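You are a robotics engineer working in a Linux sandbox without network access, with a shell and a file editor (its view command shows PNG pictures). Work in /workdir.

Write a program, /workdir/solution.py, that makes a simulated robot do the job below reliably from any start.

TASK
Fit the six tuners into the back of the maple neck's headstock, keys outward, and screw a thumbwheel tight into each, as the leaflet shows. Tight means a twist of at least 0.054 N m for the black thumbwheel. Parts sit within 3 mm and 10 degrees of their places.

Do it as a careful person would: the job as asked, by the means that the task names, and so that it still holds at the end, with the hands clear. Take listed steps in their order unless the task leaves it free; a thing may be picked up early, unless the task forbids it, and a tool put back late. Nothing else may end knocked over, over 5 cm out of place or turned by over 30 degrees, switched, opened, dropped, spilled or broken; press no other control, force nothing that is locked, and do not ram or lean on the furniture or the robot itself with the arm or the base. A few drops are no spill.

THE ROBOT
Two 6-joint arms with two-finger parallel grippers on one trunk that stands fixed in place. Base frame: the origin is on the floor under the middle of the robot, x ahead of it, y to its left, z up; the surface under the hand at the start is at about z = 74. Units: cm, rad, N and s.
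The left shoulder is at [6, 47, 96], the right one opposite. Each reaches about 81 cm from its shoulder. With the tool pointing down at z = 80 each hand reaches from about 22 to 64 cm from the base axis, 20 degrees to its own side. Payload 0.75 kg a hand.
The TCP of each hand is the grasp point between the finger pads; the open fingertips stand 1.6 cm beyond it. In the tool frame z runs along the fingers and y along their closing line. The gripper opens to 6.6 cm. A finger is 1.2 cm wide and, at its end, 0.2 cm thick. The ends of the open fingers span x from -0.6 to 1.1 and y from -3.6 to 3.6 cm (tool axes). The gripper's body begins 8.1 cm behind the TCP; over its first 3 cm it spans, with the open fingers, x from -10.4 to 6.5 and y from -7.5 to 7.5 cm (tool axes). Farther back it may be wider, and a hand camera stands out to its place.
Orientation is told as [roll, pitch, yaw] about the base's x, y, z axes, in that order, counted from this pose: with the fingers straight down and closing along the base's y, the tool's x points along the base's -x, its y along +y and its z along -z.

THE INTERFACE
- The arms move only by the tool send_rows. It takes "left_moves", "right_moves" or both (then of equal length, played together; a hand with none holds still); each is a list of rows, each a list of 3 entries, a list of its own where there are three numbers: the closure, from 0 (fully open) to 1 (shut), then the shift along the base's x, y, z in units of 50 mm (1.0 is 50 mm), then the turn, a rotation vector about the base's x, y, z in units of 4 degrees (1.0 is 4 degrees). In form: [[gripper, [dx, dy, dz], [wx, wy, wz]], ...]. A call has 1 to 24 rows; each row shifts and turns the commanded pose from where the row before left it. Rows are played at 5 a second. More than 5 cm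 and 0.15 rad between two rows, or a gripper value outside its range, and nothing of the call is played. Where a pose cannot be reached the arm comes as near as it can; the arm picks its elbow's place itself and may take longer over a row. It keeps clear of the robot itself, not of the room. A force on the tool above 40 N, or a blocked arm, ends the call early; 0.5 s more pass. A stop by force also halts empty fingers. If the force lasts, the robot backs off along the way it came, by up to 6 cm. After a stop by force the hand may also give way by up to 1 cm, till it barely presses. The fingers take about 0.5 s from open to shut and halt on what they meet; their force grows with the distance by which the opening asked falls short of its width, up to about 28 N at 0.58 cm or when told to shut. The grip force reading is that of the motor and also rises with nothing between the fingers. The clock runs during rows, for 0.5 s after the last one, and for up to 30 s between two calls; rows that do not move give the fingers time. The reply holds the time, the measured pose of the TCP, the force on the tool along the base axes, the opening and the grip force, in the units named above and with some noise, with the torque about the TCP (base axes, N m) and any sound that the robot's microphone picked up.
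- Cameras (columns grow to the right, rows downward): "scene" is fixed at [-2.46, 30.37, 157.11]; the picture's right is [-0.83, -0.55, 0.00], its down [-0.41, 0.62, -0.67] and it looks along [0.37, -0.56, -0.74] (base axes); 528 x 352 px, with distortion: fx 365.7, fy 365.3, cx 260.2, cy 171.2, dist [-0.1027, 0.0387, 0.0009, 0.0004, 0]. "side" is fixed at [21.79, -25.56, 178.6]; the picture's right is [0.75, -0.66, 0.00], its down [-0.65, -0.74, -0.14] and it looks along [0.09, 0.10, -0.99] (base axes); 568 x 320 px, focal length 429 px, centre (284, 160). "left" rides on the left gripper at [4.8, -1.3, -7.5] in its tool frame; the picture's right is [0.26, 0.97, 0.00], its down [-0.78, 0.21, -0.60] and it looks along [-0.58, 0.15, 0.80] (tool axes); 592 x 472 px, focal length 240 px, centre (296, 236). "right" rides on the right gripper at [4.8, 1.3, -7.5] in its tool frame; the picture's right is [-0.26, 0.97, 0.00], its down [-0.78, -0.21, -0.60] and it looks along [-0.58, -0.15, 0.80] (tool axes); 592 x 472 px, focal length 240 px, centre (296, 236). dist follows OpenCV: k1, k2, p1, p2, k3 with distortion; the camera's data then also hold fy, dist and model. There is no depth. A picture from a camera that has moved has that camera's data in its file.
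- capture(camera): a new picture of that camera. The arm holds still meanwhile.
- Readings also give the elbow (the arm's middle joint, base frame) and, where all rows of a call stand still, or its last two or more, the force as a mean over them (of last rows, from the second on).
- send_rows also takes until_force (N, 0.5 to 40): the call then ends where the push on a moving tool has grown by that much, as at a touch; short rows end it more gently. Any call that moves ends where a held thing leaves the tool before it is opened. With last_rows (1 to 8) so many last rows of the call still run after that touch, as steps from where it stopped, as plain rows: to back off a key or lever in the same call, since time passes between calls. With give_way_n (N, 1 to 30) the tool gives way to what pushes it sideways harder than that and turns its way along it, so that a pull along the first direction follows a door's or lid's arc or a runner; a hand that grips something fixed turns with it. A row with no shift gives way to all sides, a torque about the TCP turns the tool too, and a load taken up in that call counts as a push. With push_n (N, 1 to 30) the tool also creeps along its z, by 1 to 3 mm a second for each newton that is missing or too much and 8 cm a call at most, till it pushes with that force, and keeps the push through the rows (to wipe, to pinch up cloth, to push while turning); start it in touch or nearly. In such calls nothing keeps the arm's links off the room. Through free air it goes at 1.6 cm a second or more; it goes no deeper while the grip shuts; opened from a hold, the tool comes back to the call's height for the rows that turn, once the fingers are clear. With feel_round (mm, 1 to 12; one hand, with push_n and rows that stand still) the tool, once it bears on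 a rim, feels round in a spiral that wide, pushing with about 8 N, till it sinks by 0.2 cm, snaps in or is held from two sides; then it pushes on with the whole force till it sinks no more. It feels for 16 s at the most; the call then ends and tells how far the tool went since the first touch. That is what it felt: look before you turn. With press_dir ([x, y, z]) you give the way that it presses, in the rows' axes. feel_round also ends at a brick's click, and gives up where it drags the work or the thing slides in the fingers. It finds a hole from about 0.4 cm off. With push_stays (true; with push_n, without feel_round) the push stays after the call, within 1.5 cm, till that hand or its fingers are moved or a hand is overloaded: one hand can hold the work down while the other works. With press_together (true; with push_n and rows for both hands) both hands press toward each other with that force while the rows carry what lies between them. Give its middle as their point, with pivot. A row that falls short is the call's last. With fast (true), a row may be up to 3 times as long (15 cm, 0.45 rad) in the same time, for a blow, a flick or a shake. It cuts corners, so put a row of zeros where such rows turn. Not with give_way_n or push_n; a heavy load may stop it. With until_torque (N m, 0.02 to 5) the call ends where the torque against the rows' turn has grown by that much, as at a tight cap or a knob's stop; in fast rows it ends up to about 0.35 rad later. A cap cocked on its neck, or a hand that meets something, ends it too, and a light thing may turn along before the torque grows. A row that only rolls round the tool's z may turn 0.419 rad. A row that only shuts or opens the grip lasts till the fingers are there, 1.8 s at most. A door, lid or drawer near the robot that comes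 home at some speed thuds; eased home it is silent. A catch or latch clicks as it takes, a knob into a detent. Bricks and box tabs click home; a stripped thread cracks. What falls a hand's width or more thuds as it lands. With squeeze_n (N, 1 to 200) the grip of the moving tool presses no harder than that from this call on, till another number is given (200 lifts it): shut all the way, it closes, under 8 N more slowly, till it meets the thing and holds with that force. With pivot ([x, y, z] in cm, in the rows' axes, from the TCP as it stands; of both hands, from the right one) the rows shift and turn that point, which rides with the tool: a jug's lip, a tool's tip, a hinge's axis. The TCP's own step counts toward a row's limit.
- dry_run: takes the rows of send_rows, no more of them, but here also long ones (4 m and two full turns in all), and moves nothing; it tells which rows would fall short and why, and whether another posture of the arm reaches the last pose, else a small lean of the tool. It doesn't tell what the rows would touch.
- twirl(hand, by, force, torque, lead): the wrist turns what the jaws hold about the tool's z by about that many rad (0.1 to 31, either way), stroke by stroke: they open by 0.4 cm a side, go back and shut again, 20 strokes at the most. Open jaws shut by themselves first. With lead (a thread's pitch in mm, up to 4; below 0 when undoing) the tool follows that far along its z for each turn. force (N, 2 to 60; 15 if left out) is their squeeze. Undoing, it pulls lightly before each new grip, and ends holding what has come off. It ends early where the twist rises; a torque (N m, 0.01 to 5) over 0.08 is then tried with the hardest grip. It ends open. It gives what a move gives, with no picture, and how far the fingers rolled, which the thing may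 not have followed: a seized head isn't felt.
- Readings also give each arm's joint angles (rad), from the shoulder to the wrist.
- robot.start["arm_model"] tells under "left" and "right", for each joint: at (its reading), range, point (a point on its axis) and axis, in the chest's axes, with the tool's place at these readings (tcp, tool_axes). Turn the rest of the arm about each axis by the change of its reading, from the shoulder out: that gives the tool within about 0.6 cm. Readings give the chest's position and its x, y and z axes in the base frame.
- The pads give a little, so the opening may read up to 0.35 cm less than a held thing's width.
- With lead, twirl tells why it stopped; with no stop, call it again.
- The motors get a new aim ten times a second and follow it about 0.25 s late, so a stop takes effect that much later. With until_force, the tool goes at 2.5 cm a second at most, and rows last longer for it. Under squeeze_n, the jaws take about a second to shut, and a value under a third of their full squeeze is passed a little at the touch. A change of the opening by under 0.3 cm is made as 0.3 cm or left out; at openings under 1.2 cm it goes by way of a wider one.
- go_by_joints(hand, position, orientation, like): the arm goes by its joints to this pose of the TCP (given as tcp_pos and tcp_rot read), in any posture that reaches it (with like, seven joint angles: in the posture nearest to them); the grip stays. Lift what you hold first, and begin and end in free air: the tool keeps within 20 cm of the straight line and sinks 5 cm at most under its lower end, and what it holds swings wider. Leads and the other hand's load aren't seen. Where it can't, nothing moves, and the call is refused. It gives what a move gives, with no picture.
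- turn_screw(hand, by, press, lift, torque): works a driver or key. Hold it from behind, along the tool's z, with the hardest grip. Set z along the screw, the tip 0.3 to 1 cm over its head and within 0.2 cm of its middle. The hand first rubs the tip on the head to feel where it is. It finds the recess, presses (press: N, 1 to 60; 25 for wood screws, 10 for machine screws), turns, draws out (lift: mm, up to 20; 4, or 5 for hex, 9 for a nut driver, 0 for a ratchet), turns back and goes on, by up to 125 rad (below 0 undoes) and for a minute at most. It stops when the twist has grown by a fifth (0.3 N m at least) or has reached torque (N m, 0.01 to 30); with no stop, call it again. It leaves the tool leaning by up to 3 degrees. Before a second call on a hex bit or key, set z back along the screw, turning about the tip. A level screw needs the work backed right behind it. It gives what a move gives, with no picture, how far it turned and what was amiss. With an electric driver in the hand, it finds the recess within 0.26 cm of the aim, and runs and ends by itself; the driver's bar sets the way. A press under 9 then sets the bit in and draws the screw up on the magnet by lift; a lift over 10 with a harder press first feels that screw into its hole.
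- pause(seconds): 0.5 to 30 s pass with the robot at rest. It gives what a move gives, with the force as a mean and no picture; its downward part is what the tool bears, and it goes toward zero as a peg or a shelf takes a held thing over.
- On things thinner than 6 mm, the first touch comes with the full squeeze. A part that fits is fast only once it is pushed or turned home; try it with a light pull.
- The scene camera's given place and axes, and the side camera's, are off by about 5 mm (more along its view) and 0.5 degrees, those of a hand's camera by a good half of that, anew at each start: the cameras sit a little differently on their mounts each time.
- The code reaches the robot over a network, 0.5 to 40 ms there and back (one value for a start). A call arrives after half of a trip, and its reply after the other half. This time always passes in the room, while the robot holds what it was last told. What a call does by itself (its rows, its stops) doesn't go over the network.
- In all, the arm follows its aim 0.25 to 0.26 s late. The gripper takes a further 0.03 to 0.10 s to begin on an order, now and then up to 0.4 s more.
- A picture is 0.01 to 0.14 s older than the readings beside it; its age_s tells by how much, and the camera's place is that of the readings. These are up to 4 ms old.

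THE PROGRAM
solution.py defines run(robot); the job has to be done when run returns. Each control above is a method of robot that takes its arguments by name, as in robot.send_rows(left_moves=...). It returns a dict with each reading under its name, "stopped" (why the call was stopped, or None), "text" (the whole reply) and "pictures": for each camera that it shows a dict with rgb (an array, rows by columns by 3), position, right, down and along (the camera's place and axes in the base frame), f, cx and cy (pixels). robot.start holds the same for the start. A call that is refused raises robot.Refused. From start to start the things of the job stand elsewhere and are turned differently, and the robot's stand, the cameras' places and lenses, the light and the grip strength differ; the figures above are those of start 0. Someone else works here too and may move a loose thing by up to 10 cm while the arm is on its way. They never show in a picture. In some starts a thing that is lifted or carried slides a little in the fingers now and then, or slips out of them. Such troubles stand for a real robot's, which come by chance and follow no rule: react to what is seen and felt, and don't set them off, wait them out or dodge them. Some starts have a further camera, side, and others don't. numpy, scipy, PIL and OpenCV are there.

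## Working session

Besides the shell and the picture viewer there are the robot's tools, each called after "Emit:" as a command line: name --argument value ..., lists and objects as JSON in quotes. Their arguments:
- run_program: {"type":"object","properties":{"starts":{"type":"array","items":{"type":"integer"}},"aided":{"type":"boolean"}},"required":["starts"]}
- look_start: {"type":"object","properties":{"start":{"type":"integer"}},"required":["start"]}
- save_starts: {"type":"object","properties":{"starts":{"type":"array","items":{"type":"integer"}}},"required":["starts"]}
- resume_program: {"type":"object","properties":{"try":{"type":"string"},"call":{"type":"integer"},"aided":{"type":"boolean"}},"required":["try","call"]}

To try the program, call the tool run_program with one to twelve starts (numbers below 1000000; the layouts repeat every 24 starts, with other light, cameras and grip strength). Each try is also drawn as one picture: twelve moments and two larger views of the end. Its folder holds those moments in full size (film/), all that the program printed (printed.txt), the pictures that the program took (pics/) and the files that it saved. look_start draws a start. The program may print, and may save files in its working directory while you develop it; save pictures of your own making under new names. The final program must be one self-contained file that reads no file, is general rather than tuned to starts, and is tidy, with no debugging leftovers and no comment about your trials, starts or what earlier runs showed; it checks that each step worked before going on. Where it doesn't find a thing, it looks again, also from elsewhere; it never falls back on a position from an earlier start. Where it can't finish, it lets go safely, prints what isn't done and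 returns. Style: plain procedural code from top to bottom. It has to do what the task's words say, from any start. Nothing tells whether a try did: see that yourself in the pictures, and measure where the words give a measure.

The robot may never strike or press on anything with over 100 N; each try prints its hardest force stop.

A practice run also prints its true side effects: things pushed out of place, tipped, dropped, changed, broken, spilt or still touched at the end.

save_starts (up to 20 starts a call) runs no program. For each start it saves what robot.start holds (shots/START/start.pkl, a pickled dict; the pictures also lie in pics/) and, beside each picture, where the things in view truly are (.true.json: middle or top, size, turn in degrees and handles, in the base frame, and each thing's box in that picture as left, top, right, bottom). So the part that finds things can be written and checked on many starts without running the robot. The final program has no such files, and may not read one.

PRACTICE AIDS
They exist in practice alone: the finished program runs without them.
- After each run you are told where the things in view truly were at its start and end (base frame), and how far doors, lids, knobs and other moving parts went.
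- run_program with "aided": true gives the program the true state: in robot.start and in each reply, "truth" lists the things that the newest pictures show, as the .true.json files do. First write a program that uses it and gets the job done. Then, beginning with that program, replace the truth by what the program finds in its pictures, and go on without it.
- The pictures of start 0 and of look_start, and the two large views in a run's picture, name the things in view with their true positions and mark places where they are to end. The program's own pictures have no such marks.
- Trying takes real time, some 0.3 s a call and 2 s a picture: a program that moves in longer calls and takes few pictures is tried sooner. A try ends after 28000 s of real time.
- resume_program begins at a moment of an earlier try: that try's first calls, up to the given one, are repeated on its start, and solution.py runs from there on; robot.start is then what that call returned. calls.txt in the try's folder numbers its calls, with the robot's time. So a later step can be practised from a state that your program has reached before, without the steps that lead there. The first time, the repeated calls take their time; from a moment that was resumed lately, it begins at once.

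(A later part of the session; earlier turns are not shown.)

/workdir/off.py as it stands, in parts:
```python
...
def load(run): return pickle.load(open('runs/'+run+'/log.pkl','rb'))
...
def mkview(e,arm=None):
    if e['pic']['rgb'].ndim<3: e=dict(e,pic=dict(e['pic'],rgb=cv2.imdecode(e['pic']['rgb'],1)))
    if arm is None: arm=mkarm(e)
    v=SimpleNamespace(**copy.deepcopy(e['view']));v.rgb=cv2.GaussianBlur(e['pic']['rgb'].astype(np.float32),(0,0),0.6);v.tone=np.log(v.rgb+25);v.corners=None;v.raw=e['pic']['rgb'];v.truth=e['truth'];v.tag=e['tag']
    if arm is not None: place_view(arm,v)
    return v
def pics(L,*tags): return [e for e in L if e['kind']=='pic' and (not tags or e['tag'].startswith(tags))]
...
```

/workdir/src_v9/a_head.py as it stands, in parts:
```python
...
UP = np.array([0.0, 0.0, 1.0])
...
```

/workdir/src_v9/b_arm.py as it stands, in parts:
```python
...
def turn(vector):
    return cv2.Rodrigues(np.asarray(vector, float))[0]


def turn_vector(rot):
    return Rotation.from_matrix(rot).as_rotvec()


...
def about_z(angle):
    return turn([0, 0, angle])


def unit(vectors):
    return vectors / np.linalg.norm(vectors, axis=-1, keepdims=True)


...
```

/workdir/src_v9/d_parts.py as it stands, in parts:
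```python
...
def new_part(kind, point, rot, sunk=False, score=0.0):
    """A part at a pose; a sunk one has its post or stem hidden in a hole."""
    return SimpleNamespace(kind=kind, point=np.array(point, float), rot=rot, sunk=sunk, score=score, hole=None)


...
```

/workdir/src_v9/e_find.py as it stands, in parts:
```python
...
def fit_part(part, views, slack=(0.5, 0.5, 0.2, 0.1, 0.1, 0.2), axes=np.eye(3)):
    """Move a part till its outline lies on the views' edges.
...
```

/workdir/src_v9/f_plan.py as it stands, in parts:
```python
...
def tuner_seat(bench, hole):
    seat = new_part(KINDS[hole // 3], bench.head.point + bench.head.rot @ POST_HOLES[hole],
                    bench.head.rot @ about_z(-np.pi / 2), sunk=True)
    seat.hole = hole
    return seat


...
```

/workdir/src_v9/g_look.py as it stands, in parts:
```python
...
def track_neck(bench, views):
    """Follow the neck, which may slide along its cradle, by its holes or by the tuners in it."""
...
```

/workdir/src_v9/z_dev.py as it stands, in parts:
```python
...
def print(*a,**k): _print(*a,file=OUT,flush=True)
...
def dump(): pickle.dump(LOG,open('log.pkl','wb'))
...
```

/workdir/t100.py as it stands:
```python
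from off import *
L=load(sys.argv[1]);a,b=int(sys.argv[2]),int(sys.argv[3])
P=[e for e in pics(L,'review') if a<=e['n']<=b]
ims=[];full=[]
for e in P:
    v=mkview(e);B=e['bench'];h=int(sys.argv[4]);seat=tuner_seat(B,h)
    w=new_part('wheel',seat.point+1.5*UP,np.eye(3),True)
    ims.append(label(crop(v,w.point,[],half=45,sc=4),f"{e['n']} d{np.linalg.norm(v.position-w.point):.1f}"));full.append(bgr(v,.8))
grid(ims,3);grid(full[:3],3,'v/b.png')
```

```bash
cd /workdir && cat off.py && cat src/c_cam.py && python3 t100.py 053_start290 120 130 2 && cp v/a.png v/a2.png && python3 t100.py 053_start290 290 296 0
```

```text
import pickle,sys,copy,time
from sol import *
import sol
np.set_printoptions(precision=3,suppress=True,linewidth=200)
def load(run): return pickle.load(open('runs/'+run+'/log.pkl','rb'))
def mkarm(e): return SimpleNamespace(**copy.deepcopy(e['arm']))
def mkview(e,arm=None):
    if e['pic']['rgb'].ndim<3: e=dict(e,pic=dict(e['pic'],rgb=cv2.imdecode(e['pic']['rgb'],1)))
    if arm is None: arm=mkarm(e)
    v=SimpleNamespace(**copy.deepcopy(e['view']));v.rgb=cv2.GaussianBlur(e['pic']['rgb'].astype(np.float32),(0,0),0.6);v.tone=np.log(v.rgb+25);v.corners=None;v.raw=e['pic']['rgb'];v.truth=e['truth'];v.tag=e['tag']
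    if arm is not None: place_view(arm,v)
    return v
def pics(L,*tags): return [e for e in L if e['kind']=='pic' and (not tags or e['tag'].startswith(tags))]
def grid(ims,cols,f='v/a.png'):
    h=max(i.shape[0] for i in ims);w=max(i.shape[1] for i in ims)
    M=np.zeros(((len(ims)+cols-1)//cols*h,cols*w,3),np.uint8)
    for k,i in enumerate(ims): M[k//cols*h:k//cols*h+i.shape[0],k%cols*w:k%cols*w+i.shape[1]]=i
    cv2.imwrite(f,M)
def bgr(v,gam=1): return np.ascontiguousarray((255*(v.raw[:,:,::-1]/255.)**gam).astype(np.uint8))
def label(im,t): cv2.putText(im,str(t),(3,14),0,0.5,(0,255,255),1);return im
def crop(v,centre,items=(),half=45,sc=4,gam=.7,pts=()):
    cen=project(v,np.array(centre,float)).round().astype(int)
    im=cv2.getRectSubPix(bgr(v,gam),(2*half+1,2*half+1),(float(cen[0]),float(cen[1])))
    im=cv2.resize(im,None,fx=sc,fy=sc,interpolation=cv2.INTER_CUBIC)
    for X in items:
        P=(project(v,X)-cen+half+.5)*sc-.5
        cv2.polylines(im,[np.int32(cv2.convexHull(np.float32(P))*8)],True,(0,0,255),1,cv2.LINE_AA,3)
    for X in pts:
        for p in ((project(v,X)-cen+half+.5)*sc-.5).reshape(-1,2): cv2.circle(im,tuple(int(a) for a in p.round()),1,(0,0,255),-1)
    return im

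def calibrated(L):
    P=pics(L,'head','find');arm=mkarm(P[-1]);arm.reading=None
    V=[mkview(e,arm) for e in P];obs=[(v,camera_over_headstock(v)) for v in V]
    nr=sol.note_reading;sol.note_reading=lambda *a:0
    head=calibrate(arm,[o for o in obs if o[1] is not None]);sol.note_reading=nr
    return arm,head
def cached(run):
    import os
    L=load(run);f=f'runs/{run}/cal.pkl'
    if not os.path.exists(f): pickle.dump(calibrated(L),open(f,'wb'))
    return (L,)+pickle.load(open(f,'rb'))


# ---------------------------------------------------------------- the hand's camera

def place_view(arm, view):
    """Work out where the camera was, and which pixels the fingers leave free."""
    view.point, view.rot, _ = forward(arm, view.q + arm.joint_error)
    view.position, view.axes = view.point + view.rot @ arm.mount[0], view.rot @ arm.mount[1]
    free = np.zeros(view.rgb.shape[:2], np.uint8)
    free[:360] = 1
    sections = finger_sections(view.opening)
    for piece in np.concatenate([sections[:, :-1], sections[:, 1:]], 2).reshape(-1, 8, 3):
        pixels = project(view, view.point + piece @ view.rot.T)
        cv2.fillConvexPoly(free, cv2.convexHull(np.int32(pixels.round())), 0)
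    view.free = np.float32(cv2.erode(free, np.ones((5, 5), np.uint8), borderValue=0))


def snap(arm):
    picture = arm.robot.capture(camera="right")["pictures"]["right"]
    rgb = cv2.GaussianBlur(picture["rgb"].astype(np.float32), (0, 0), 0.6)
    view = SimpleNamespace(rgb=rgb, tone=np.log(rgb + 25), corners=None, q=arm.q, opening=arm.opening,
                           focal=picture["f"], centre=np.array([picture["cx"], picture["cy"]]) - 0.5)
    place_view(arm, view)
    return view


def project(view, points):
    local = (points - view.position) @ view.axes
    return local[..., :2] / np.maximum(local[..., 2:], 0.1) * view.focal + view.centre


def on_level(view, pixels, z):
    """Where the rays through pixels meet the level z."""
    flat = (np.asarray(pixels) - view.centre) / view.focal
    rays = np.concatenate([flat, np.ones(flat.shape[:-1] + (1,))], -1) @ view.axes.T
    return view.position + rays * (z - view.position[2]) / np.minimum(rays[..., 2:], -1e-3)


def sample(image, pixels):
    """The image's values at pixels, interpolated."""
    flat = np.float32(pixels).reshape(-1, pixels.shape[-2], 2)
    values = cv2.remap(image, flat, None, cv2.INTER_LINEAR, borderMode=cv2.BORDER_REPLICATE)
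    return values.reshape(pixels.shape[:-1] + image.shape[2:])


def bearing(arm, point):
    return np.degrees(np.arctan2(*(point - arm.shoulder)[1::-1]))


def viewing_pose(arm, target, distance, heading, lean):
    """The least leaning pose in reach that shows a target in the picture's free upper half."""
    for more in range(0, 80, 4):
        rot = leaning(heading, min(lean + more, 48))
        ray = rot @ arm.mount[1] @ unit(np.array([0, -0.45, 1]))
        point = target - rot @ arm.mount[0] - ray * (distance + max(lean + more - 48, 0) / 2)
        point = point + ray * max(FACE_Z + 3.8 - point[2], 0) / ray[2]
        if room(arm, point, rot) > 0:
            break
    return point, rot


def look_at(arm, target, distance, swing=0, lean=-5):
    """Take a picture of a place, from a heading that differs by swing from the arm's own."""
    for less in range(0, 90, 10):
        point, rot = viewing_pose(arm, target, distance, bearing(arm, target) + swing - less, lean)
        if point[1] + (HAND_POINTS @ rot[1]).min() > arm.wall + 2:
            break
    travel(arm, point, rot, FULL_OPENING)
    return snap(arm)


def finger_edges(opening):
    """Points on the fingers' outlines in the tool frame, and the edges' directions there."""
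    near = np.array([0.768, opening / 2 + 0.009, 1.612]) - PINCH
    far = np.array([-0.173, opening / 2 + 0.009, 1.623]) - PINCH
    outer = near + [0, 0.38, 0]
    edges = ((far, near, 8), (far + [-1.274, 0.36, -3.5], far, 16), (outer, outer + [0.51, 1.06, -2.5], 16))
    points, ways = [], []
    for side in (-1, 1):
        for a, b, count in edges:
            points.append((a + (b - a) * np.linspace(0.12, 0.88, count)[:, None]) * [1, side, 1])
            ways.append(np.tile((b - a) * [side, 1, side], (count, 1)))
    return np.vstack(points), np.vstack(ways)


def rising_edges(gray, pixels, normals, reach):
    """How far along each normal the steepest step from dark to light lies, and its strength."""
    steps = np.arange(-reach - 1.5, reach + 1.51, 0.25)
    values = sample(gray, pixels[:, None] + steps[:, None] * normals[:, None])
    slope = ndimage.gaussian_filter1d(values, 2, axis=1, order=1)
    rows, best = np.arange(len(pixels)), slope[:, 6:-6].argmax(1) + 6
    a, b, c = (slope[rows, best + k] for k in (-1, 0, 1))
    offset = steps[best] + 0.25 * np.clip(0.5 * (a - c) / np.minimum(a - 2 * b + c, -1e-6), -1, 1)
    return offset, b / (values[rows, best] + 10)


def calibrate_mount(arm, views):
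    """Find where the camera truly sits from the outlines of the fingers."""
    mount, axes = arm.mount
    for reach in (14, 8, 4, 2, 2):
        seen = []
        for view in views:
            eye = SimpleNamespace(position=mount, axes=axes, focal=view.focal, centre=view.centre)
            points, ways = finger_edges(view.opening)
            pixels = project(eye, points)
            normals = unit(project(eye, points + 0.01 * ways) - pixels)[:, ::-1] * [1, -1]
            offset, strength = rising_edges(view.rgb.mean(2), pixels, normals, reach)
            good = strength > 0.012
            seen.append((points[good], (pixels + offset[:, None] * normals)[good], normals[good]))
        points, pixels, normals = (np.vstack(part) for part in zip(*seen))

        def misfit(position):
            eye.position = position
            return np.r_[((project(eye, points) - pixels) * normals).sum(1), position - arm.given_mount[0]]

        mount = least_squares(misfit, mount, loss="soft_l1", f_scale=0.4).x
    arm.mount = arm.finger_mount = (mount, axes)


# ---------------------------------------------------------------- the headstock

def hole_rims(view):
    """The rims of the dark round holes in light wood, as rings of pixels."""
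    red = np.ascontiguousarray(view.rgb[..., 0])
    around = cv2.morphologyEx(red, cv2.MORPH_CLOSE, np.ones((45, 45), np.uint8))
    angles = np.linspace(0, 2 * np.pi, 24, endpoint=False)
    circle, steps = np.c_[np.cos(angles), np.sin(angles)], np.arange(-2.5, 3.6, 0.25)
    rims = []
    for share in (0.45, 0.6, 0.72):
        count, labels, stats, middles = cv2.connectedComponentsWithStats(np.uint8(red < share * around))
        for k in range(1, count):
            x, y, w, h, area = stats[k]
            if not 4 <= area <= 2500 or min(x, y, red.shape[1] - x - w, red.shape[0] - y - h) < 3:
                continue
            if any(np.linalg.norm(middles[k] - rim.mean(0)) < 3 + 0.3 * area ** 0.5 for rim in rims):
                continue
            spread = np.cov(np.nonzero(labels[y:y + h, x:x + w].T == k)) + np.eye(2) / 12
            variance, axes = np.linalg.eigh(spread)
            radii = 2 * np.sqrt(variance)
            if area < 0.85 * np.pi * radii.prod() or radii[0] < 0.25 * radii[1]:
                continue
            ring, normals = middles[k] + (circle * radii) @ axes.T, unit((circle / radii) @ axes.T)
            colours = sample(view.rgb, ring[:, None] + steps[:, None] * normals[:, None])
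            r, g, b = colours[:, -1].T
            if np.mean((r > 1.15 * g) & (r > 1.5 * b)) < 0.9:
                continue
            rim = []
            for pixel, normal, values in zip(ring, normals, colours[..., 0]):
                half = (values.min() + values[-3:].mean()) / 2
                dark = np.nonzero(values < half)[0]
                if len(dark) and dark[-1] < len(steps) - 1:
                    j = dark[-1]
                    rim.append(pixel + normal * np.interp(half, values[j:j + 2], steps[j:j + 2]))
            if len(rim) > 20:
                rims.append(np.array(rim))
    return rims


def circle_through(points):
    """Middle and radius of the level circle nearest to points."""
    flat = points[:, :2]
    a, b, c = np.linalg.lstsq(np.c_[2 * flat, np.ones(len(flat))], (flat ** 2).sum(1), rcond=None)[0]
    return np.array([a, b, np.sqrt(max(c + a * a + b * b, 0))])


def camera_over_headstock(view):
    """The camera's pose in the headstock's frame, from its pattern of holes; None if not seen."""
    rims = hole_rims(view)
    if len(rims) < 7:
        return None
    circles = np.array([circle_through(on_level(view, rim, FACE_Z)) for rim in rims])
    alike = np.abs(circles[:, 2:] / HOLE_RADII - 1) < 0.4
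    guesses = []
    for yaw in np.radians(np.arange(-24, 25, 6)):
        pattern = (ALL_HOLES @ about_z(yaw).T)[:, :2]
        for k, j in zip(*np.nonzero(alike[:, :6])):
            origin = circles[k, :2] - pattern[j]
            gaps = np.linalg.norm(circles[:, None, :2] - origin - pattern, axis=2) + 9 * ~alike
            guesses.append((np.minimum(gaps.min(0), 1).sum(), yaw, origin, gaps))
    if not guesses:
        return None
    _, yaw, origin, gaps = min(guesses, key=lambda guess: guess[0])
    pairs = [(rims[gaps[:, j].argmin()], j) for j in range(12) if gaps[:, j].min() < 1]
    if len(pairs) < 7 or sum(j < 6 for _, j in pairs) < 5:
        return None
    position, axes = (view.position - np.r_[origin, FACE_Z]) @ about_z(yaw), about_z(-yaw) @ view.axes
    eye = SimpleNamespace(focal=view.focal, centre=view.centre)

    def misfit(change):
        eye.position, eye.axes = position + change[:3], turn(change[3:]) @ axes
        return np.ravel([(circle_through(on_level(eye, rim, 0)) - np.r_[ALL_HOLES[j, :2], HOLE_RADII[j]])
                         * [1, 1, 0.3] * view.focal / np.linalg.norm(ALL_HOLES[j] - position) for rim, j in pairs])

    fit = least_squares(misfit, np.zeros(6), loss="soft_l1", f_scale=0.2)
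    return (eye.position, eye.axes) if np.std(misfit(fit.x)) < 0.25 else None


def calibrate(arm, sightings):
    """Fit the joints' errors and the camera's tilt so that all sightings of the headstock agree.

    Returns the headstock's pose.
    """
    mount, axes = arm.finger_mount

    def misfit(x):
        errors = [x[:6] / 0.05, x[6:9] / 0.005, x[9:12] / 0.03, x[14:] / 0.01]
        for view, (position, rot) in sightings:
            point, tool, _ = forward(arm, view.q + x[:6])
            tool = tool @ turn(x[6:9])
            seen = np.r_[x[12:14], FACE_Z] + about_z(x[14]) @ position
            errors += [(point + tool @ (mount + x[9:12]) - seen) / 0.05,
                       turn_vector(tool @ axes @ (about_z(x[14]) @ rot).T) / 0.003]
        return np.concatenate(errors)

    view, (position, _) = sightings[0]
    guess = np.r_[np.zeros(12), (view.position - position)[:2], 0]
    x = least_squares(misfit, guess, loss="soft_l1", f_scale=2).x
    arm.joint_error = x[:6]
    arm.mount = (turn(x[6:9]) @ (mount + x[9:12]), turn(x[6:9]) @ axes)
    arm.wall = x[13] + WALL_Y
    note_reading(arm, arm.reading)
    return SimpleNamespace(point=np.r_[x[12:14], FACE_Z], rot=about_z(x[14]))
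```

```bash
cd /workdir && cat src/d_parts.py src/e_find.py
```

```text
# ---------------------------------------------------------------- the parts' shapes

def cone(*rings, middle=(0, 0)):
    """Corner points of a round piece along z, from pairs of radius and height."""
    angles = np.linspace(0, 2 * np.pi, 24, endpoint=False)
    return np.vstack([np.c_[middle[0] + r * np.cos(angles), middle[1] + r * np.sin(angles), np.full(24, z)]
                      for r, z in rings])


def rounded_box(low, high, radius):
    ways = np.array([way for way in np.ndindex(5, 5, 5) if way != (2, 2, 2)]) - 2.0
    ways = ways[(ways != 0).all(1) | (np.abs(ways).max(1) == 2)]
    corners = [np.where(ways + tie > 0, np.subtract(high, radius), np.add(low, radius))
               for tie in np.array(list(np.ndindex(2, 2, 2))) - 0.5]
    return np.unique(np.vstack([corner + radius * unit(ways) for corner in corners]), axis=0)


def tuner_pieces(side):
    """Key, drum, gear box, collar, shaft, bushing, post and pin. The origin is the middle of the
    face that rests on the wood; z points to the dome, and y to the key on the treble side."""
    pieces = [rounded_box([-1.84, 2.3, 0.13], [-0.02, 3.9, 0.83], 0.32),
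              cone((0.94, 0), (0.94, 1.02), (0.37, 1.4)),
              rounded_box([-1.32, -0.72, 0], [-0.6, 1.45, 0.92], 0.1),
              cone((0.37, 1.45), (0.37, 1.7), middle=(-0.93, 0.48))[:, [0, 2, 1]],
              cone((0.19, 1.7), (0.19, 2.3), middle=(-0.93, 0.48))[:, [0, 2, 1]],
              cone((0.47, 0), (0.47, -0.87)),
              cone((0.26, 0), (0.26, -2.55)),
              cone((0.12, 0), (0.12, -0.37), middle=(-1.03, 0.82))]
    return [piece * [1, side, 1] for piece in pieces]


PIECES = {"treble": tuner_pieces(1), "bass": tuner_pieces(-1),
          "wheel": [cone((0.93, 0.14), (0.93, 0.75), (0.85, 0.8)), cone((0.19, 0.14), (0.19, -0.8))]}
# The directions of their own that point upward when parts lie loose.
TUNER_RESTS = [(0.987, 0.163, 0), (0.92, 0.115, 0.39), (-0.965, -0.26, 0), (-0.93, -0.28, 0.25),
               (0.07, -0.13, -0.99), (0.5, 0.045, -0.865), (-0.49, -0.21, -0.84), (0.35, 0.935, 0),
               (0, -0.63, 0.78)]
# Height and tilt of a tuner that hangs in a hole on its pin or its bushing.
TUNER_HUNG = [(0.55, 0.3), (0.9, 0)]
# Where and which way a fingertip can push a tuner round in its hole: on its key, shaft or gear box.
TWIST_PUSHES = np.array([[(-0.02, 3.1, 0.5), (-1, 0, 0)], [(-1.84, 3.1, 0.5), (1, 0, 0)],
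                         [(-0.74, 1.9, 0.5), (-1, 0, 0)], [(-1.32, 1.2, 0.5), (1, 0, 0)],
                         [(-0.95, -0.72, 0.5), (0, 1, 0)]])
RESTS = {"treble": TUNER_RESTS, "bass": TUNER_RESTS, "wheel": [(0, 0, 1), (1, 0, 0), (0.76, 0, 0.65), (0, 0, -1)]}
STOPOVER_RESTS = {"treble": TUNER_RESTS[0:3:2], "bass": TUNER_RESTS[0:3:2], "wheel": RESTS["wheel"][1:3]}


def new_part(kind, point, rot, sunk=False, score=0.0):
    """A part at a pose; a sunk one has its post or stem hidden in a hole."""
    return SimpleNamespace(kind=kind, point=np.array(point, float), rot=rot, sunk=sunk, score=score, hole=None)


def shown_pieces(part):
    return PIECES[part.kind][:(1 if part.kind == "wheel" else 5) if part.sunk else None]


def middle_of(part):
    return part.point + part.rot @ [0, 0, 0.45]


def resting(kind, up, level):
    """A part that lies on a level with this direction of its own upward."""
    up = unit(np.multiply(up, [1, -1 if kind == "bass" else 1, 1.0]))
    rot = Rotation.align_vectors([UP], [up])[0].as_matrix()
    return new_part(kind, [0, 0, level - (np.vstack(PIECES[kind]) @ up).min()], rot)


def across(along):
    """Two axes square to a direction, and that direction, as columns."""
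    along = unit(along)
    right = unit(np.cross(along, np.eye(3)[np.abs(along).argmin()]))
    return np.transpose([right, np.cross(along, right), along])


def outline(pieces, eye, spacing):
    """Points on the outline of convex pieces as seen from an eye, and their outward normals."""
    axes = across(-eye)

    def flat(points):
        local = (points - eye) @ axes
        return local[:, :2] / local[:, 2:] * np.linalg.norm(eye)

    hulls, points, normals, owners = [], [], [], []
    for k, piece in enumerate(pieces):
        corners = piece[cv2.convexHull(np.float32(flat(piece)), returnPoints=False)[:, 0]]
        corners = np.vstack([corners, corners[:1]])
        hulls.append(flat(corners))
        lengths = np.r_[0, np.cumsum(np.linalg.norm(np.diff(hulls[k], axis=0), axis=1))]
        marks = np.arange(spacing / 2, lengths[-1], spacing)
        edge = np.searchsorted(lengths, marks) - 1
        ways = corners[edge + 1] - corners[edge]
        points.append(corners[edge] + ways * ((marks - lengths[edge]) / np.diff(lengths)[edge])[:, None])
        normals.append(unit(np.cross(ways, points[k] - eye)))
        owners += [k] * len(marks)
    points, normals, owners = np.vstack(points), np.vstack(normals), np.array(owners)
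    beside, free = flat(points + 0.12 * normals), np.ones(len(points), bool)
    for k, hull in enumerate(hulls):
        ways, gaps = np.diff(hull, axis=0), beside[:, None] - hull[:-1]
        free &= (owners == k) | (ways[:, 0] * gaps[..., 1] < ways[:, 1] * gaps[..., 0]).any(1)
    return points[free], normals[free]


# ---------------------------------------------------------------- finding parts in pictures

EYES = Rotation.random(400, random_state=0).apply(UP)
OUTLINES = {}


def rough_outlines(part):
    """Outlines of 48 points each, as seen from all of the directions in EYES."""
    if (part.kind, part.sunk) not in OUTLINES:
        rings = [np.hstack(outline(shown_pieces(part), 20 * eye, 0.08)) for eye in EYES]
        OUTLINES[part.kind, part.sunk] = np.array(
            [ring[np.linspace(0, len(ring) - 1, 48).astype(int)] for ring in rings])
    return OUTLINES[part.kind, part.sunk]


def sees(view, points):
    near = np.linalg.norm(points - view.position, axis=-1) < 36
    return near & (sample(view.free, project(view, points)) > 0.9)


def edge_patch(view, middle):
    """For 16 directions, where near a place an edge has a calm background beyond it; 10 px a cm."""
    axes = across(middle - view.position)
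    grid = np.dstack(np.meshgrid(*2 * [np.arange(-140, 140) / 20 + 0.025]))
    pixels = project(view, middle + grid @ axes[:, :2].T)
    tone = cv2.resize(sample(view.tone, pixels), (140, 140), interpolation=cv2.INTER_AREA)
    free = sample(view.free, pixels[::2, ::2]) > 0.9
    dx, dy = cv2.Sobel(tone, -1, 1, 0) / 8, cv2.Sobel(tone, -1, 0, 1) / 8
    xx, xy, yy = (dx * dx).sum(2), (dx * dy).sum(2), (dy * dy).sum(2)
    busy = cv2.blur(np.sqrt(xx + yy), (3, 3))
    maps = []
    for angle in np.arange(16) * np.pi / 8:
        c, s = float(np.cos(angle)), float(np.sin(angle))
        square = np.maximum(c * c * xx + 2 * c * s * xy + s * s * yy, 0)
        beyond = cv2.warpAffine(busy, np.array([[1, 0, -3.5 * c], [0, 1, -3.5 * s]]), (140, 140), borderValue=1)
        edge = np.sqrt(square) / (np.sqrt(square) + 0.07 + 1.5 * beyond) * (square / (xx + yy + 1e-9)) ** 4
        edge = cv2.GaussianBlur(cv2.dilate(edge * free, np.ones((3, 3), np.uint8)), (0, 0), 0.8)
        maps.append(np.where(free, edge, 0.25))
    return axes, np.float32(maps)


def search(views, spot, guesses, span):
    """Slide and turn each guess about a spot to where it fits roughly best; the best come first."""
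    steps = np.arange(-span, span + 0.01, 0.25)
    shifts = np.array([[x, y, 0] for x in steps for y in steps])
    patches = [(view, *edge_patch(view, spot)) for view in views]
    found = []
    for guess in guesses:
        round_part = guess.kind == "wheel" and abs(guess.rot[2, 2]) > 0.99
        rots = np.array([about_z(yaw) @ guess.rot for yaw in np.radians(np.arange(1 if round_part else 36) * 10)])
        origins = np.c_[spot[:2] - (rots @ [0, 0, 0.45])[:, :2], np.full(len(rots), guess.point[2])]
        score = 0
        for view, axes, maps in patches:
            rings = rough_outlines(guess)[((view.position - spot) @ rots @ EYES.T).argmax(1)]
            local = (rings[..., :3] @ rots.transpose(0, 2, 1) + origins[:, None] - view.position) @ axes
            normals = rings[..., 3:] @ rots.transpose(0, 2, 1) @ axes
            pixels = local[..., :2] / local[..., 2:] * np.linalg.norm(spot - view.position) * 10 + 69.5
            way = np.round(np.arctan2(normals[..., 1], normals[..., 0]) * 8 / np.pi) % 16
            index = (way * 140 * 140 + pixels.round() @ [1, 140]).astype(np.int32)
            moves = ((shifts @ axes[:, :2] * 10).round() @ [1, 140]).astype(np.int32)
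            score = score + maps.take(index[..., None] + moves, mode="clip").mean(1) / len(views)
        k, j = np.unravel_index(score.argmax(), score.shape)
        found.append(new_part(guess.kind, origins[k] + shifts[j], rots[k], guess.sunk, score[k, j]))
    return sorted(found, key=lambda part: -part.score)


def nearest_edges(view, points, normals, reach):
    """How far along each normal a likely outline lies within reach, how likely it is, and if it shows."""
    slant = np.linalg.norm(project(view, points + 0.01 * normals) - project(view, points), axis=1) / 0.01 + 1e-3
    count = int(reach * np.median(slant) / 0.5) + 2
    steps = np.arange(-count - 4, count + 10) * 0.5 / slant[:, None]
    line = project(view, points[:, None] + steps[..., None] * normals[:, None])
    steep = 2 * np.linalg.norm(ndimage.gaussian_filter1d(sample(view.tone, line), 1, axis=1, order=1), axis=2)
    beyond = np.roll(ndimage.uniform_filter1d(steep, 5, axis=1), -7, axis=1)
    likely = steep / (steep + 0.04 + 1.5 * beyond) * (steep == ndimage.maximum_filter1d(steep, 5, axis=1))
    near = (likely * np.exp(-(steps / (reach + 0.5 / slant[:, None])) ** 2))[:, 4:-9]
    rows, best = np.arange(len(points)), near.argmax(1) + 4
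    a, b, c = (steep[rows, best + k] for k in (-1, 0, 1))
    offset = steps[rows, best] + np.clip(0.5 * (a - c) / np.minimum(a - 2 * b + c, -1e-6), -1, 1) * 0.5 / slant
    return offset, likely[rows, best], (sample(view.free, line[:, count + 2:count + 9:3]) > 0.9).all(1)


def fit_part(part, views, slack=(0.5, 0.5, 0.2, 0.1, 0.1, 0.2), axes=np.eye(3)):
    """Move a part till its outline lies on the views' edges.

    Slack is how far it may shift along and turn about the axes. The score is the share
    of the outline that edges bear out, less something for the slack used.
    """
    point, rot, change = part.point, part.rot, np.zeros(6)
    hold = (0.15 / np.array(slack)) ** 2
    for reach in (0.35, 0.25, 0.18, 0.12, 0.1):
        rows, offsets, weights = [], [], []
        for view in views:
            points, normals = outline(shown_pieces(part), (view.position - point) @ rot,
                                      0.1 if part.kind == "wheel" else 0.14)
            points, normals = points @ rot.T, normals @ rot.T
            offset, likely, shows = nearest_edges(view, point + points, normals, reach)
            rows.append(np.c_[normals @ axes, np.cross(points, normals) @ axes][shows])
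            offsets.append(offset[shows])
            weights.append(np.clip((likely[shows] - 0.2) / 0.35, 0, 1))
        rows, offsets, weights = np.vstack(rows), np.concatenate(offsets), np.concatenate(weights)
        step = np.zeros(6)
        for _ in range(4):
            weight = weights / (1 + ((offsets - rows @ step) / (0.5 * reach)) ** 2) ** 2
            step = np.linalg.solve(rows.T * weight @ rows + np.diag(hold), rows.T * weight @ offsets - hold * change)
        point, rot, change = point + axes @ step[:3], turn(axes @ step[3:]) @ rot, change + step
    score = (weights * np.exp(-((offsets - rows @ step) / 0.1) ** 2)).sum() / max(len(weights), 20)
    return new_part(part.kind, point, rot, part.sunk, score - 0.02 * np.linalg.norm(change / slack))


def cornerness(view):
    if view.corners is None:
        gray = view.tone.mean(2)
        dx, dy = cv2.Sobel(gray, -1, 1, 0) / 8, cv2.Sobel(gray, -1, 0, 1) / 8
        a, b, c = (cv2.GaussianBlur(product, (0, 0), 4) for product in (dx * dx, dx * dy, dy * dy))
        view.corners = np.sqrt(np.maximum((a + c) / 2 - np.hypot((a - c) / 2, b), 0))
    return view.corners


def mean_over(views, images, points):
    """The mean of the views' images at points, and the number of views that see each."""
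    seen = np.array([sees(view, points) for view in views])
    values = np.array([sample(image, project(view, points)) for view, image in zip(views, images)])
    return (values * seen).sum(0) / np.maximum(seen.sum(0), 1), seen.sum(0)


def busy_spots(views, points):
    """Those of a grid of points at which all views show fine detail, and how much."""
    mean, count = mean_over(views, [np.log(cornerness(view) + 0.005) for view in views], points)
    detail = ndimage.gaussian_filter(np.exp(mean) * (count > 1), 1.5)
    peaks = (detail == ndimage.maximum_filter(detail, 7)) & (detail > 0.018)
    return list(zip(points[peaks], detail[peaks]))


def woodiness(view):
    """1 where a pixel has the warm colour of wood, -1 where it has the mat's green, else nearly 0."""
    red, green, blue = np.log(view.rgb + 8).transpose(2, 0, 1)
    mat = (green - red > 0.15) & (view.free > 0)
    wood = red - blue > 0.5 + (np.median((red - blue)[mat]) if mat.any() else 0)
    return np.float32(np.where(wood, 1, np.where(mat, -1, -0.3)))


# ---------------------------------------------------------------- the bench

def prism(middle, top, half=(0, 0), yaw=0.0, radius=0.0):
    """An upright obstacle: a rectangle, widened by a radius, up to a height."""
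    return np.array([middle[0], middle[1], yaw, half[0], half[1], radius, top])


def beside(prisms, points):
    """The level distances from points (..., 3) to the prisms' sides, as (..., prisms)."""
    x, y, yaw, half_x, half_y, radius, _ = np.float32(prisms).T
    dx, dy = points[..., :1] - x, points[..., 1:2] - y
    u = np.abs(dx * np.cos(yaw) + dy * np.sin(yaw)) - half_x
    v = np.abs(dy * np.cos(yaw) - dx * np.sin(yaw)) - half_y
    return np.hypot(np.maximum(u, 0), np.maximum(v, 0)) + np.minimum(np.maximum(u, v), 0) - radius


def bench_grid(head, z):
    x, y = np.meshgrid(np.arange(-29.5, 11, 0.25), np.arange(-58, 21, 0.25), indexing="ij")
    return np.dstack([x + head.point[0], y + head.point[1], np.full(x.shape, z)])


def fixed_prisms(head):
    """What stands fixed round the headstock, and the robot's stand."""
    yaw = turn_vector(head.rot)[2]
    return [prism(head.point + head.rot @ [x, y, 0], top, half, yaw)
            for (x, y), half, top in FIXTURES] + [prism((0, 0), STAND_Z, (STAND_X, 99))]


def match_block(points, votes, half):
    """The place and yaw at which a rectangle matches a grid of votes best."""
    cells = np.dstack(np.meshgrid(*2 * [np.arange(-11, 11.1, 0.25)], indexing="ij"))
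    options = []
    for yaw in np.radians(np.arange(0, 180, 2)):
        gap = beside([prism((0, 0), 0, half, yaw)], cells)[..., 0]
        pattern = np.clip(-gap / 0.2, -1, 1) * np.clip(2 - np.abs(gap) * 1.5, 0.2 * (gap < 0), 1)
        match = cv2.filter2D(np.float32(votes), -1, pattern / np.abs(pattern).sum(), borderType=cv2.BORDER_CONSTANT)
        middle = points.reshape(-1, 3)[match.argmax()]
        options.append((match.max(), prism(middle, middle[2], half, yaw)))
    return max(options, key=lambda option: option[0])


def find_blocks(views, head):
    """The two wooden blocks that the parts came in, as prisms."""
    images, options = [woodiness(view) for view in views], []
    grids = [bench_grid(head, top) for _, top in BLOCKS]
    votes = [mean_over(views, images, points)[0] for points in grids]
    for order in ((0, 1), (1, 0)):
        total, blocks = 0, []
        for k in order:
            free = beside(blocks + fixed_prisms(head)[1:], grids[k]).min(-1) > 0.5
            match, block = match_block(grids[k], votes[k] * free, BLOCKS[k][0])
            total, blocks = total + match, blocks + [block] * int(match > 0.3)
        options.append((total, blocks))
    return max(options, key=lambda option: option[0])[1]


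def guesses_on(level, kinds):
    """The ways in which parts can lie on a level, or stand in a hole there."""
    guesses = [resting(kind, up, level) for kind in kinds for up in RESTS[kind]]
    if level > TABLE_Z:
        guesses += [new_part(kind, [0, 0, level], np.eye(3), sunk=True) for kind in kinds]
        guesses += [new_part(kind, [0, 0, level + height], turn([tilt * (1 if kind == "bass" else -1), 0, 0]), True)
                    for kind in kinds if kind != "wheel" for height, tilt in TUNER_HUNG]
    return guesses


def belief(part):
    """A fit's score, weighed: chrome outlines score lower, and wheels mostly stand upright."""
    return part.score + (0.12 if part.kind != "wheel" else 0.04 * (part.rot[2, 2] > 0.95))


def identify(views, spot, guesses, span=1.25):
    """The guess that the views bear out best near a spot."""
    views = sorted((view for view in views if sees(view, spot[None])[0]),
                   key=lambda view: np.linalg.norm(view.position - spot))[:4]
    if len(views) < 2:
        return new_part("wheel", spot, np.eye(3))
    rough = search(views, spot, guesses, span)
    tried = [part for part in rough if part.kind == "wheel"][:5] + [part for part in rough if part.kind != "wheel"][:5]
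    return max((fit_part(part, views) for part in tried if part.score > 0.25), key=belief, default=rough[0])


def part_prisms(part):
    prisms = []
    for piece in shown_pieces(part):
        points = part.point + piece @ part.rot.T
        middle, size, angle = cv2.minAreaRect(np.float32(points[:, :2]))
        radius = min(size) * (0.2 if len(piece) > 100 else 0.45)
        prisms.append(prism(middle, points[:, 2].max(), np.divide(size, 2) - radius, np.radians(angle), radius))
    return prisms


def overlap(part, other):
    middles = np.array([part.point + part.rot @ piece.mean(0) for piece in shown_pieces(part)[:2]])
    return beside(part_prisms(other), middles).min() < 0.35


def find_parts(views, bench):
    """The tuners and thumbwheels, not yet known, that the views show on the mat, the blocks and the headstock."""
    fixed, known, found = fixed_prisms(bench.head), bench.loose + fitted_parts(bench), []
    standing = fixed[2:] + [one for part in known for one in part_prisms(part)]
    kinds = [kind for kind in KINDS if still_loose(bench, kind)]
    for support in fixed[:2] + bench.blocks:
        taken = [one for one in standing if one[-1] > support[-1]]
        for spot, detail in busy_spots(views, bench_grid(bench.head, support[-1] + 1)):
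            level = level_under(bench, spot, 0.5 if support[-1] > TABLE_Z else 0.2)
            if kinds and level == support[-1] and beside([support], spot) < 0.5 and beside(taken, spot).min() > 0.3:
                part = identify(views, spot, guesses_on(level, kinds if detail > 0.05 else ["wheel"]))
                # The headstock's holes and edges bear out a false guess more easily.
                if belief(part) > (0.73 if level == FACE_Z else 0.56):
                    found.append(part)
    parts = []
    for part in sorted(found, key=belief, reverse=True):
        if not any(overlap(part, other) for other in parts + known):
            parts.append(part)
    return parts


def note_parts(views, bench):
    """Add what the views show to the loose parts, and forget doubtful ones beyond the number that there are."""
    parts, bench.loose = sorted(bench.loose + find_parts(views, bench), key=belief, reverse=True), []
    for kind in KINDS:
        count = still_loose(bench, kind)
        bench.loose += [part for k, part in enumerate(part for part in parts if part.kind == kind)
                        if k < count or (count and belief(part) > 0.7)]


def still_loose(bench, kind):
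    return COUNTS[kind] - sum(part.kind == kind for part in fitted_parts(bench))


def level_under(bench, point, margin=0):
    """The top of what a part would rest on there."""
    supports = np.array(fixed_prisms(bench.head)[:2] + bench.blocks)
    return supports[beside(supports, point) < margin, -1].max()


def fitted_parts(bench):
    return [part for part in bench.tuners + bench.wheels if part is not None]


def obstacles(bench, *but):
    parts = [part for part in bench.loose + fitted_parts(bench) if not any(part is other for other in but)]
    return np.array(fixed_prisms(bench.head) + bench.blocks + [one for part in parts for one in part_prisms(part)])
```

View /workdir/v/a2.png

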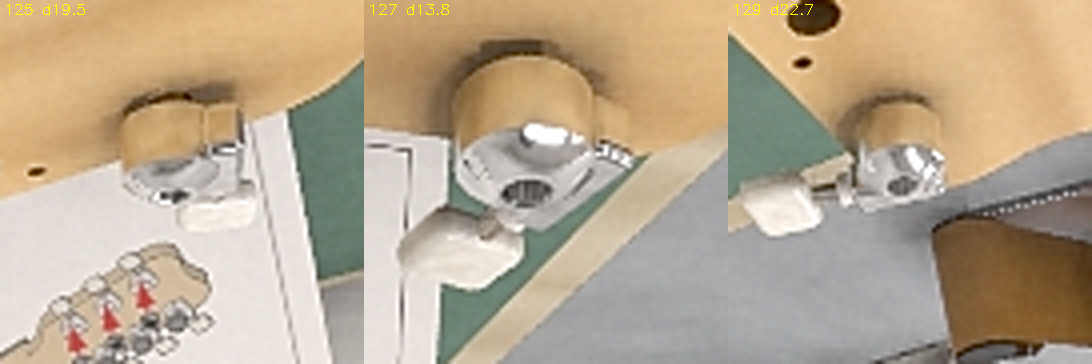

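View /workdir/v/b.png

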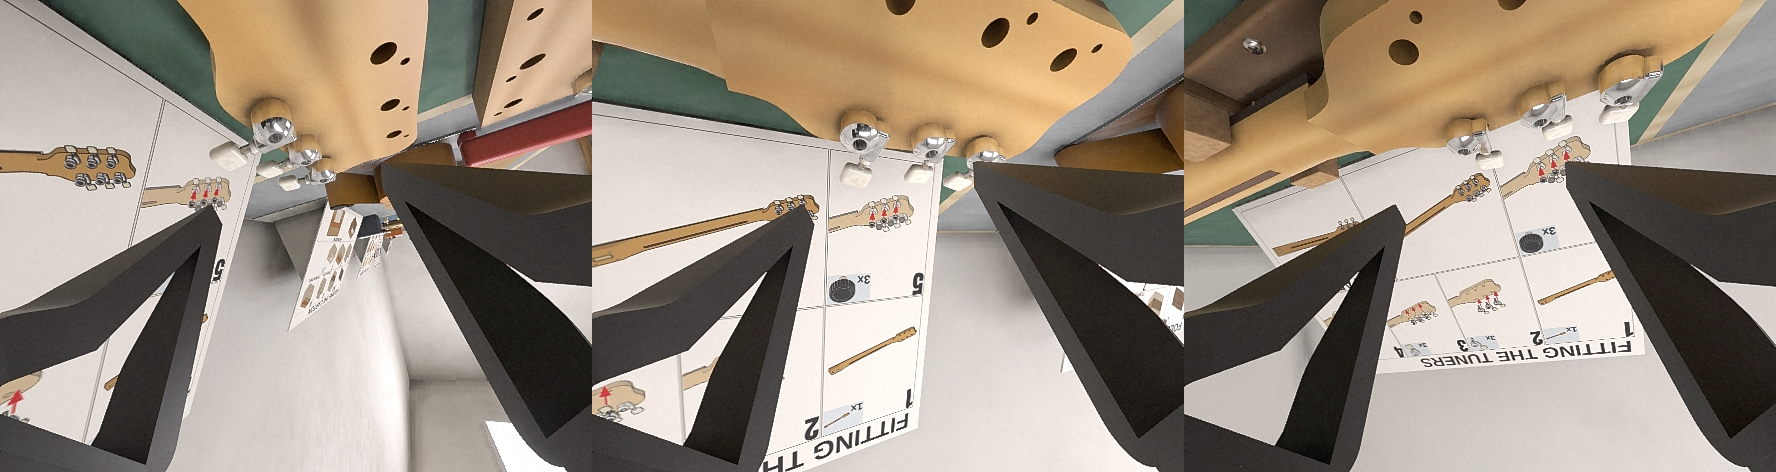

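```bash
cd /workdir && ls runs | cut -c1-3 | uniq -c | tail -28 | tr '\n' ';' && cat > t110.py <<'EOF'
from off import *
import glob,os,re
from multiprocessing import Pool
def pinned(seat,yaw):
    pin=np.array([-1.03,0.82*(1 if seat.kind=='treble' else -1),0])
    return new_part(seat.kind,seat.point+0.15*UP,about_z(yaw)@seat.rot@turn(0.16*unit(np.cross(pin,UP))),True)
def rel(seat,t): return np.r_[t.point-seat.point,np.degrees(turn_vector(t.rot@seat.rot.T)),t.score]
def one(run):
    try: L=load(run)
    except Exception as ex: return []
    P=pics(L,'review');R=[]
    holes={int(m[0]):int(m[1]) for m in re.findall(r'\[(\d+) \d+s c\d+\] review: (\d)',open(f'runs/{run}/out.txt').read())}
    M=[e for e in L if e['kind']=='mark']
    if not M: return []
    d=M[0]['d']
    for k,e in enumerate(P):
        if e['n'] not in holes or k<2: continue
        h=holes[e['n']];B=copy.deepcopy(e['bench'])
        if B.wheels[h] is not None: continue
        V=[mkview(x) for x in P[k-2:k+1]]
        try: track_neck(B,V)
        except Exception as ex: continue
        seat=tuner_seat(B,h)
        c=seat.point+seat.rot@[-.4,1.45*(1 if h<3 else -1),-.6]
        T=[x for v in V for x in v.truth if x['name'].startswith(seat.kind) and np.linalg.norm((np.array(x['centre'])+d-c)[:2])<2.2]
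        W=[x for v in V for x in v.truth if x['name'].startswith('black') and np.linalg.norm((np.array(x['centre'])+d-seat.point)[:2])<.8]
        if not T or W: continue
        T=T[-1]
        t=fit_part(seat,V)
        rigid=fit_part(seat,V,(0.3,0.3,0.05,0.01,0.01,0.02))
        hung=[fit_part(pinned(seat,y),V) for y in (-0.17,0.17)]
        hung2=[fit_part(pinned(seat,y),V,(0.3,0.3,0.05,0.01,0.01,0.1)) for y in (-0.17,0.17)]
        R.append(dict(run=run,n=e['n'],h=h,x=seat.point[0],true=(T['centre'][2],T['yaw'],T['tilt']),t=rel(seat,t),rigid=rel(seat,rigid),hung=[rel(seat,x) for x in hung],hung2=[rel(seat,x) for x in hung2],dist=[np.linalg.norm(v.position-seat.point) for v in V]))
    return R
if __name__=='__main__':
    runs=[r.split('/')[1] for r in sorted(glob.glob('runs/04[0-9]*/log.pkl')+glob.glob('runs/05[1-3]*/log.pkl'))]
    R=sum(Pool(2).map(one,runs,1),[]);pickle.dump(R,open('seat.pkl','wb'));print(len(runs),len(R))
EOF
time timeout 570 python3 t110.py
```

```text
      1 026;      4 027;      1 028;      4 029;      4 030;      8 031;      1 032;      8 033;      1 034;      1 035;      1 036;     10 037;      1 038;      1 039;      8 040;      1 041;      1 042;      1 043;      1 044;     10 045;      1 046;     12 047;      1 048;     12 049;     12 050;      1 051;      1 052;      6 053;56 323
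real	1m33.015s
user	2m59.594s
sys	0m2.321s
```

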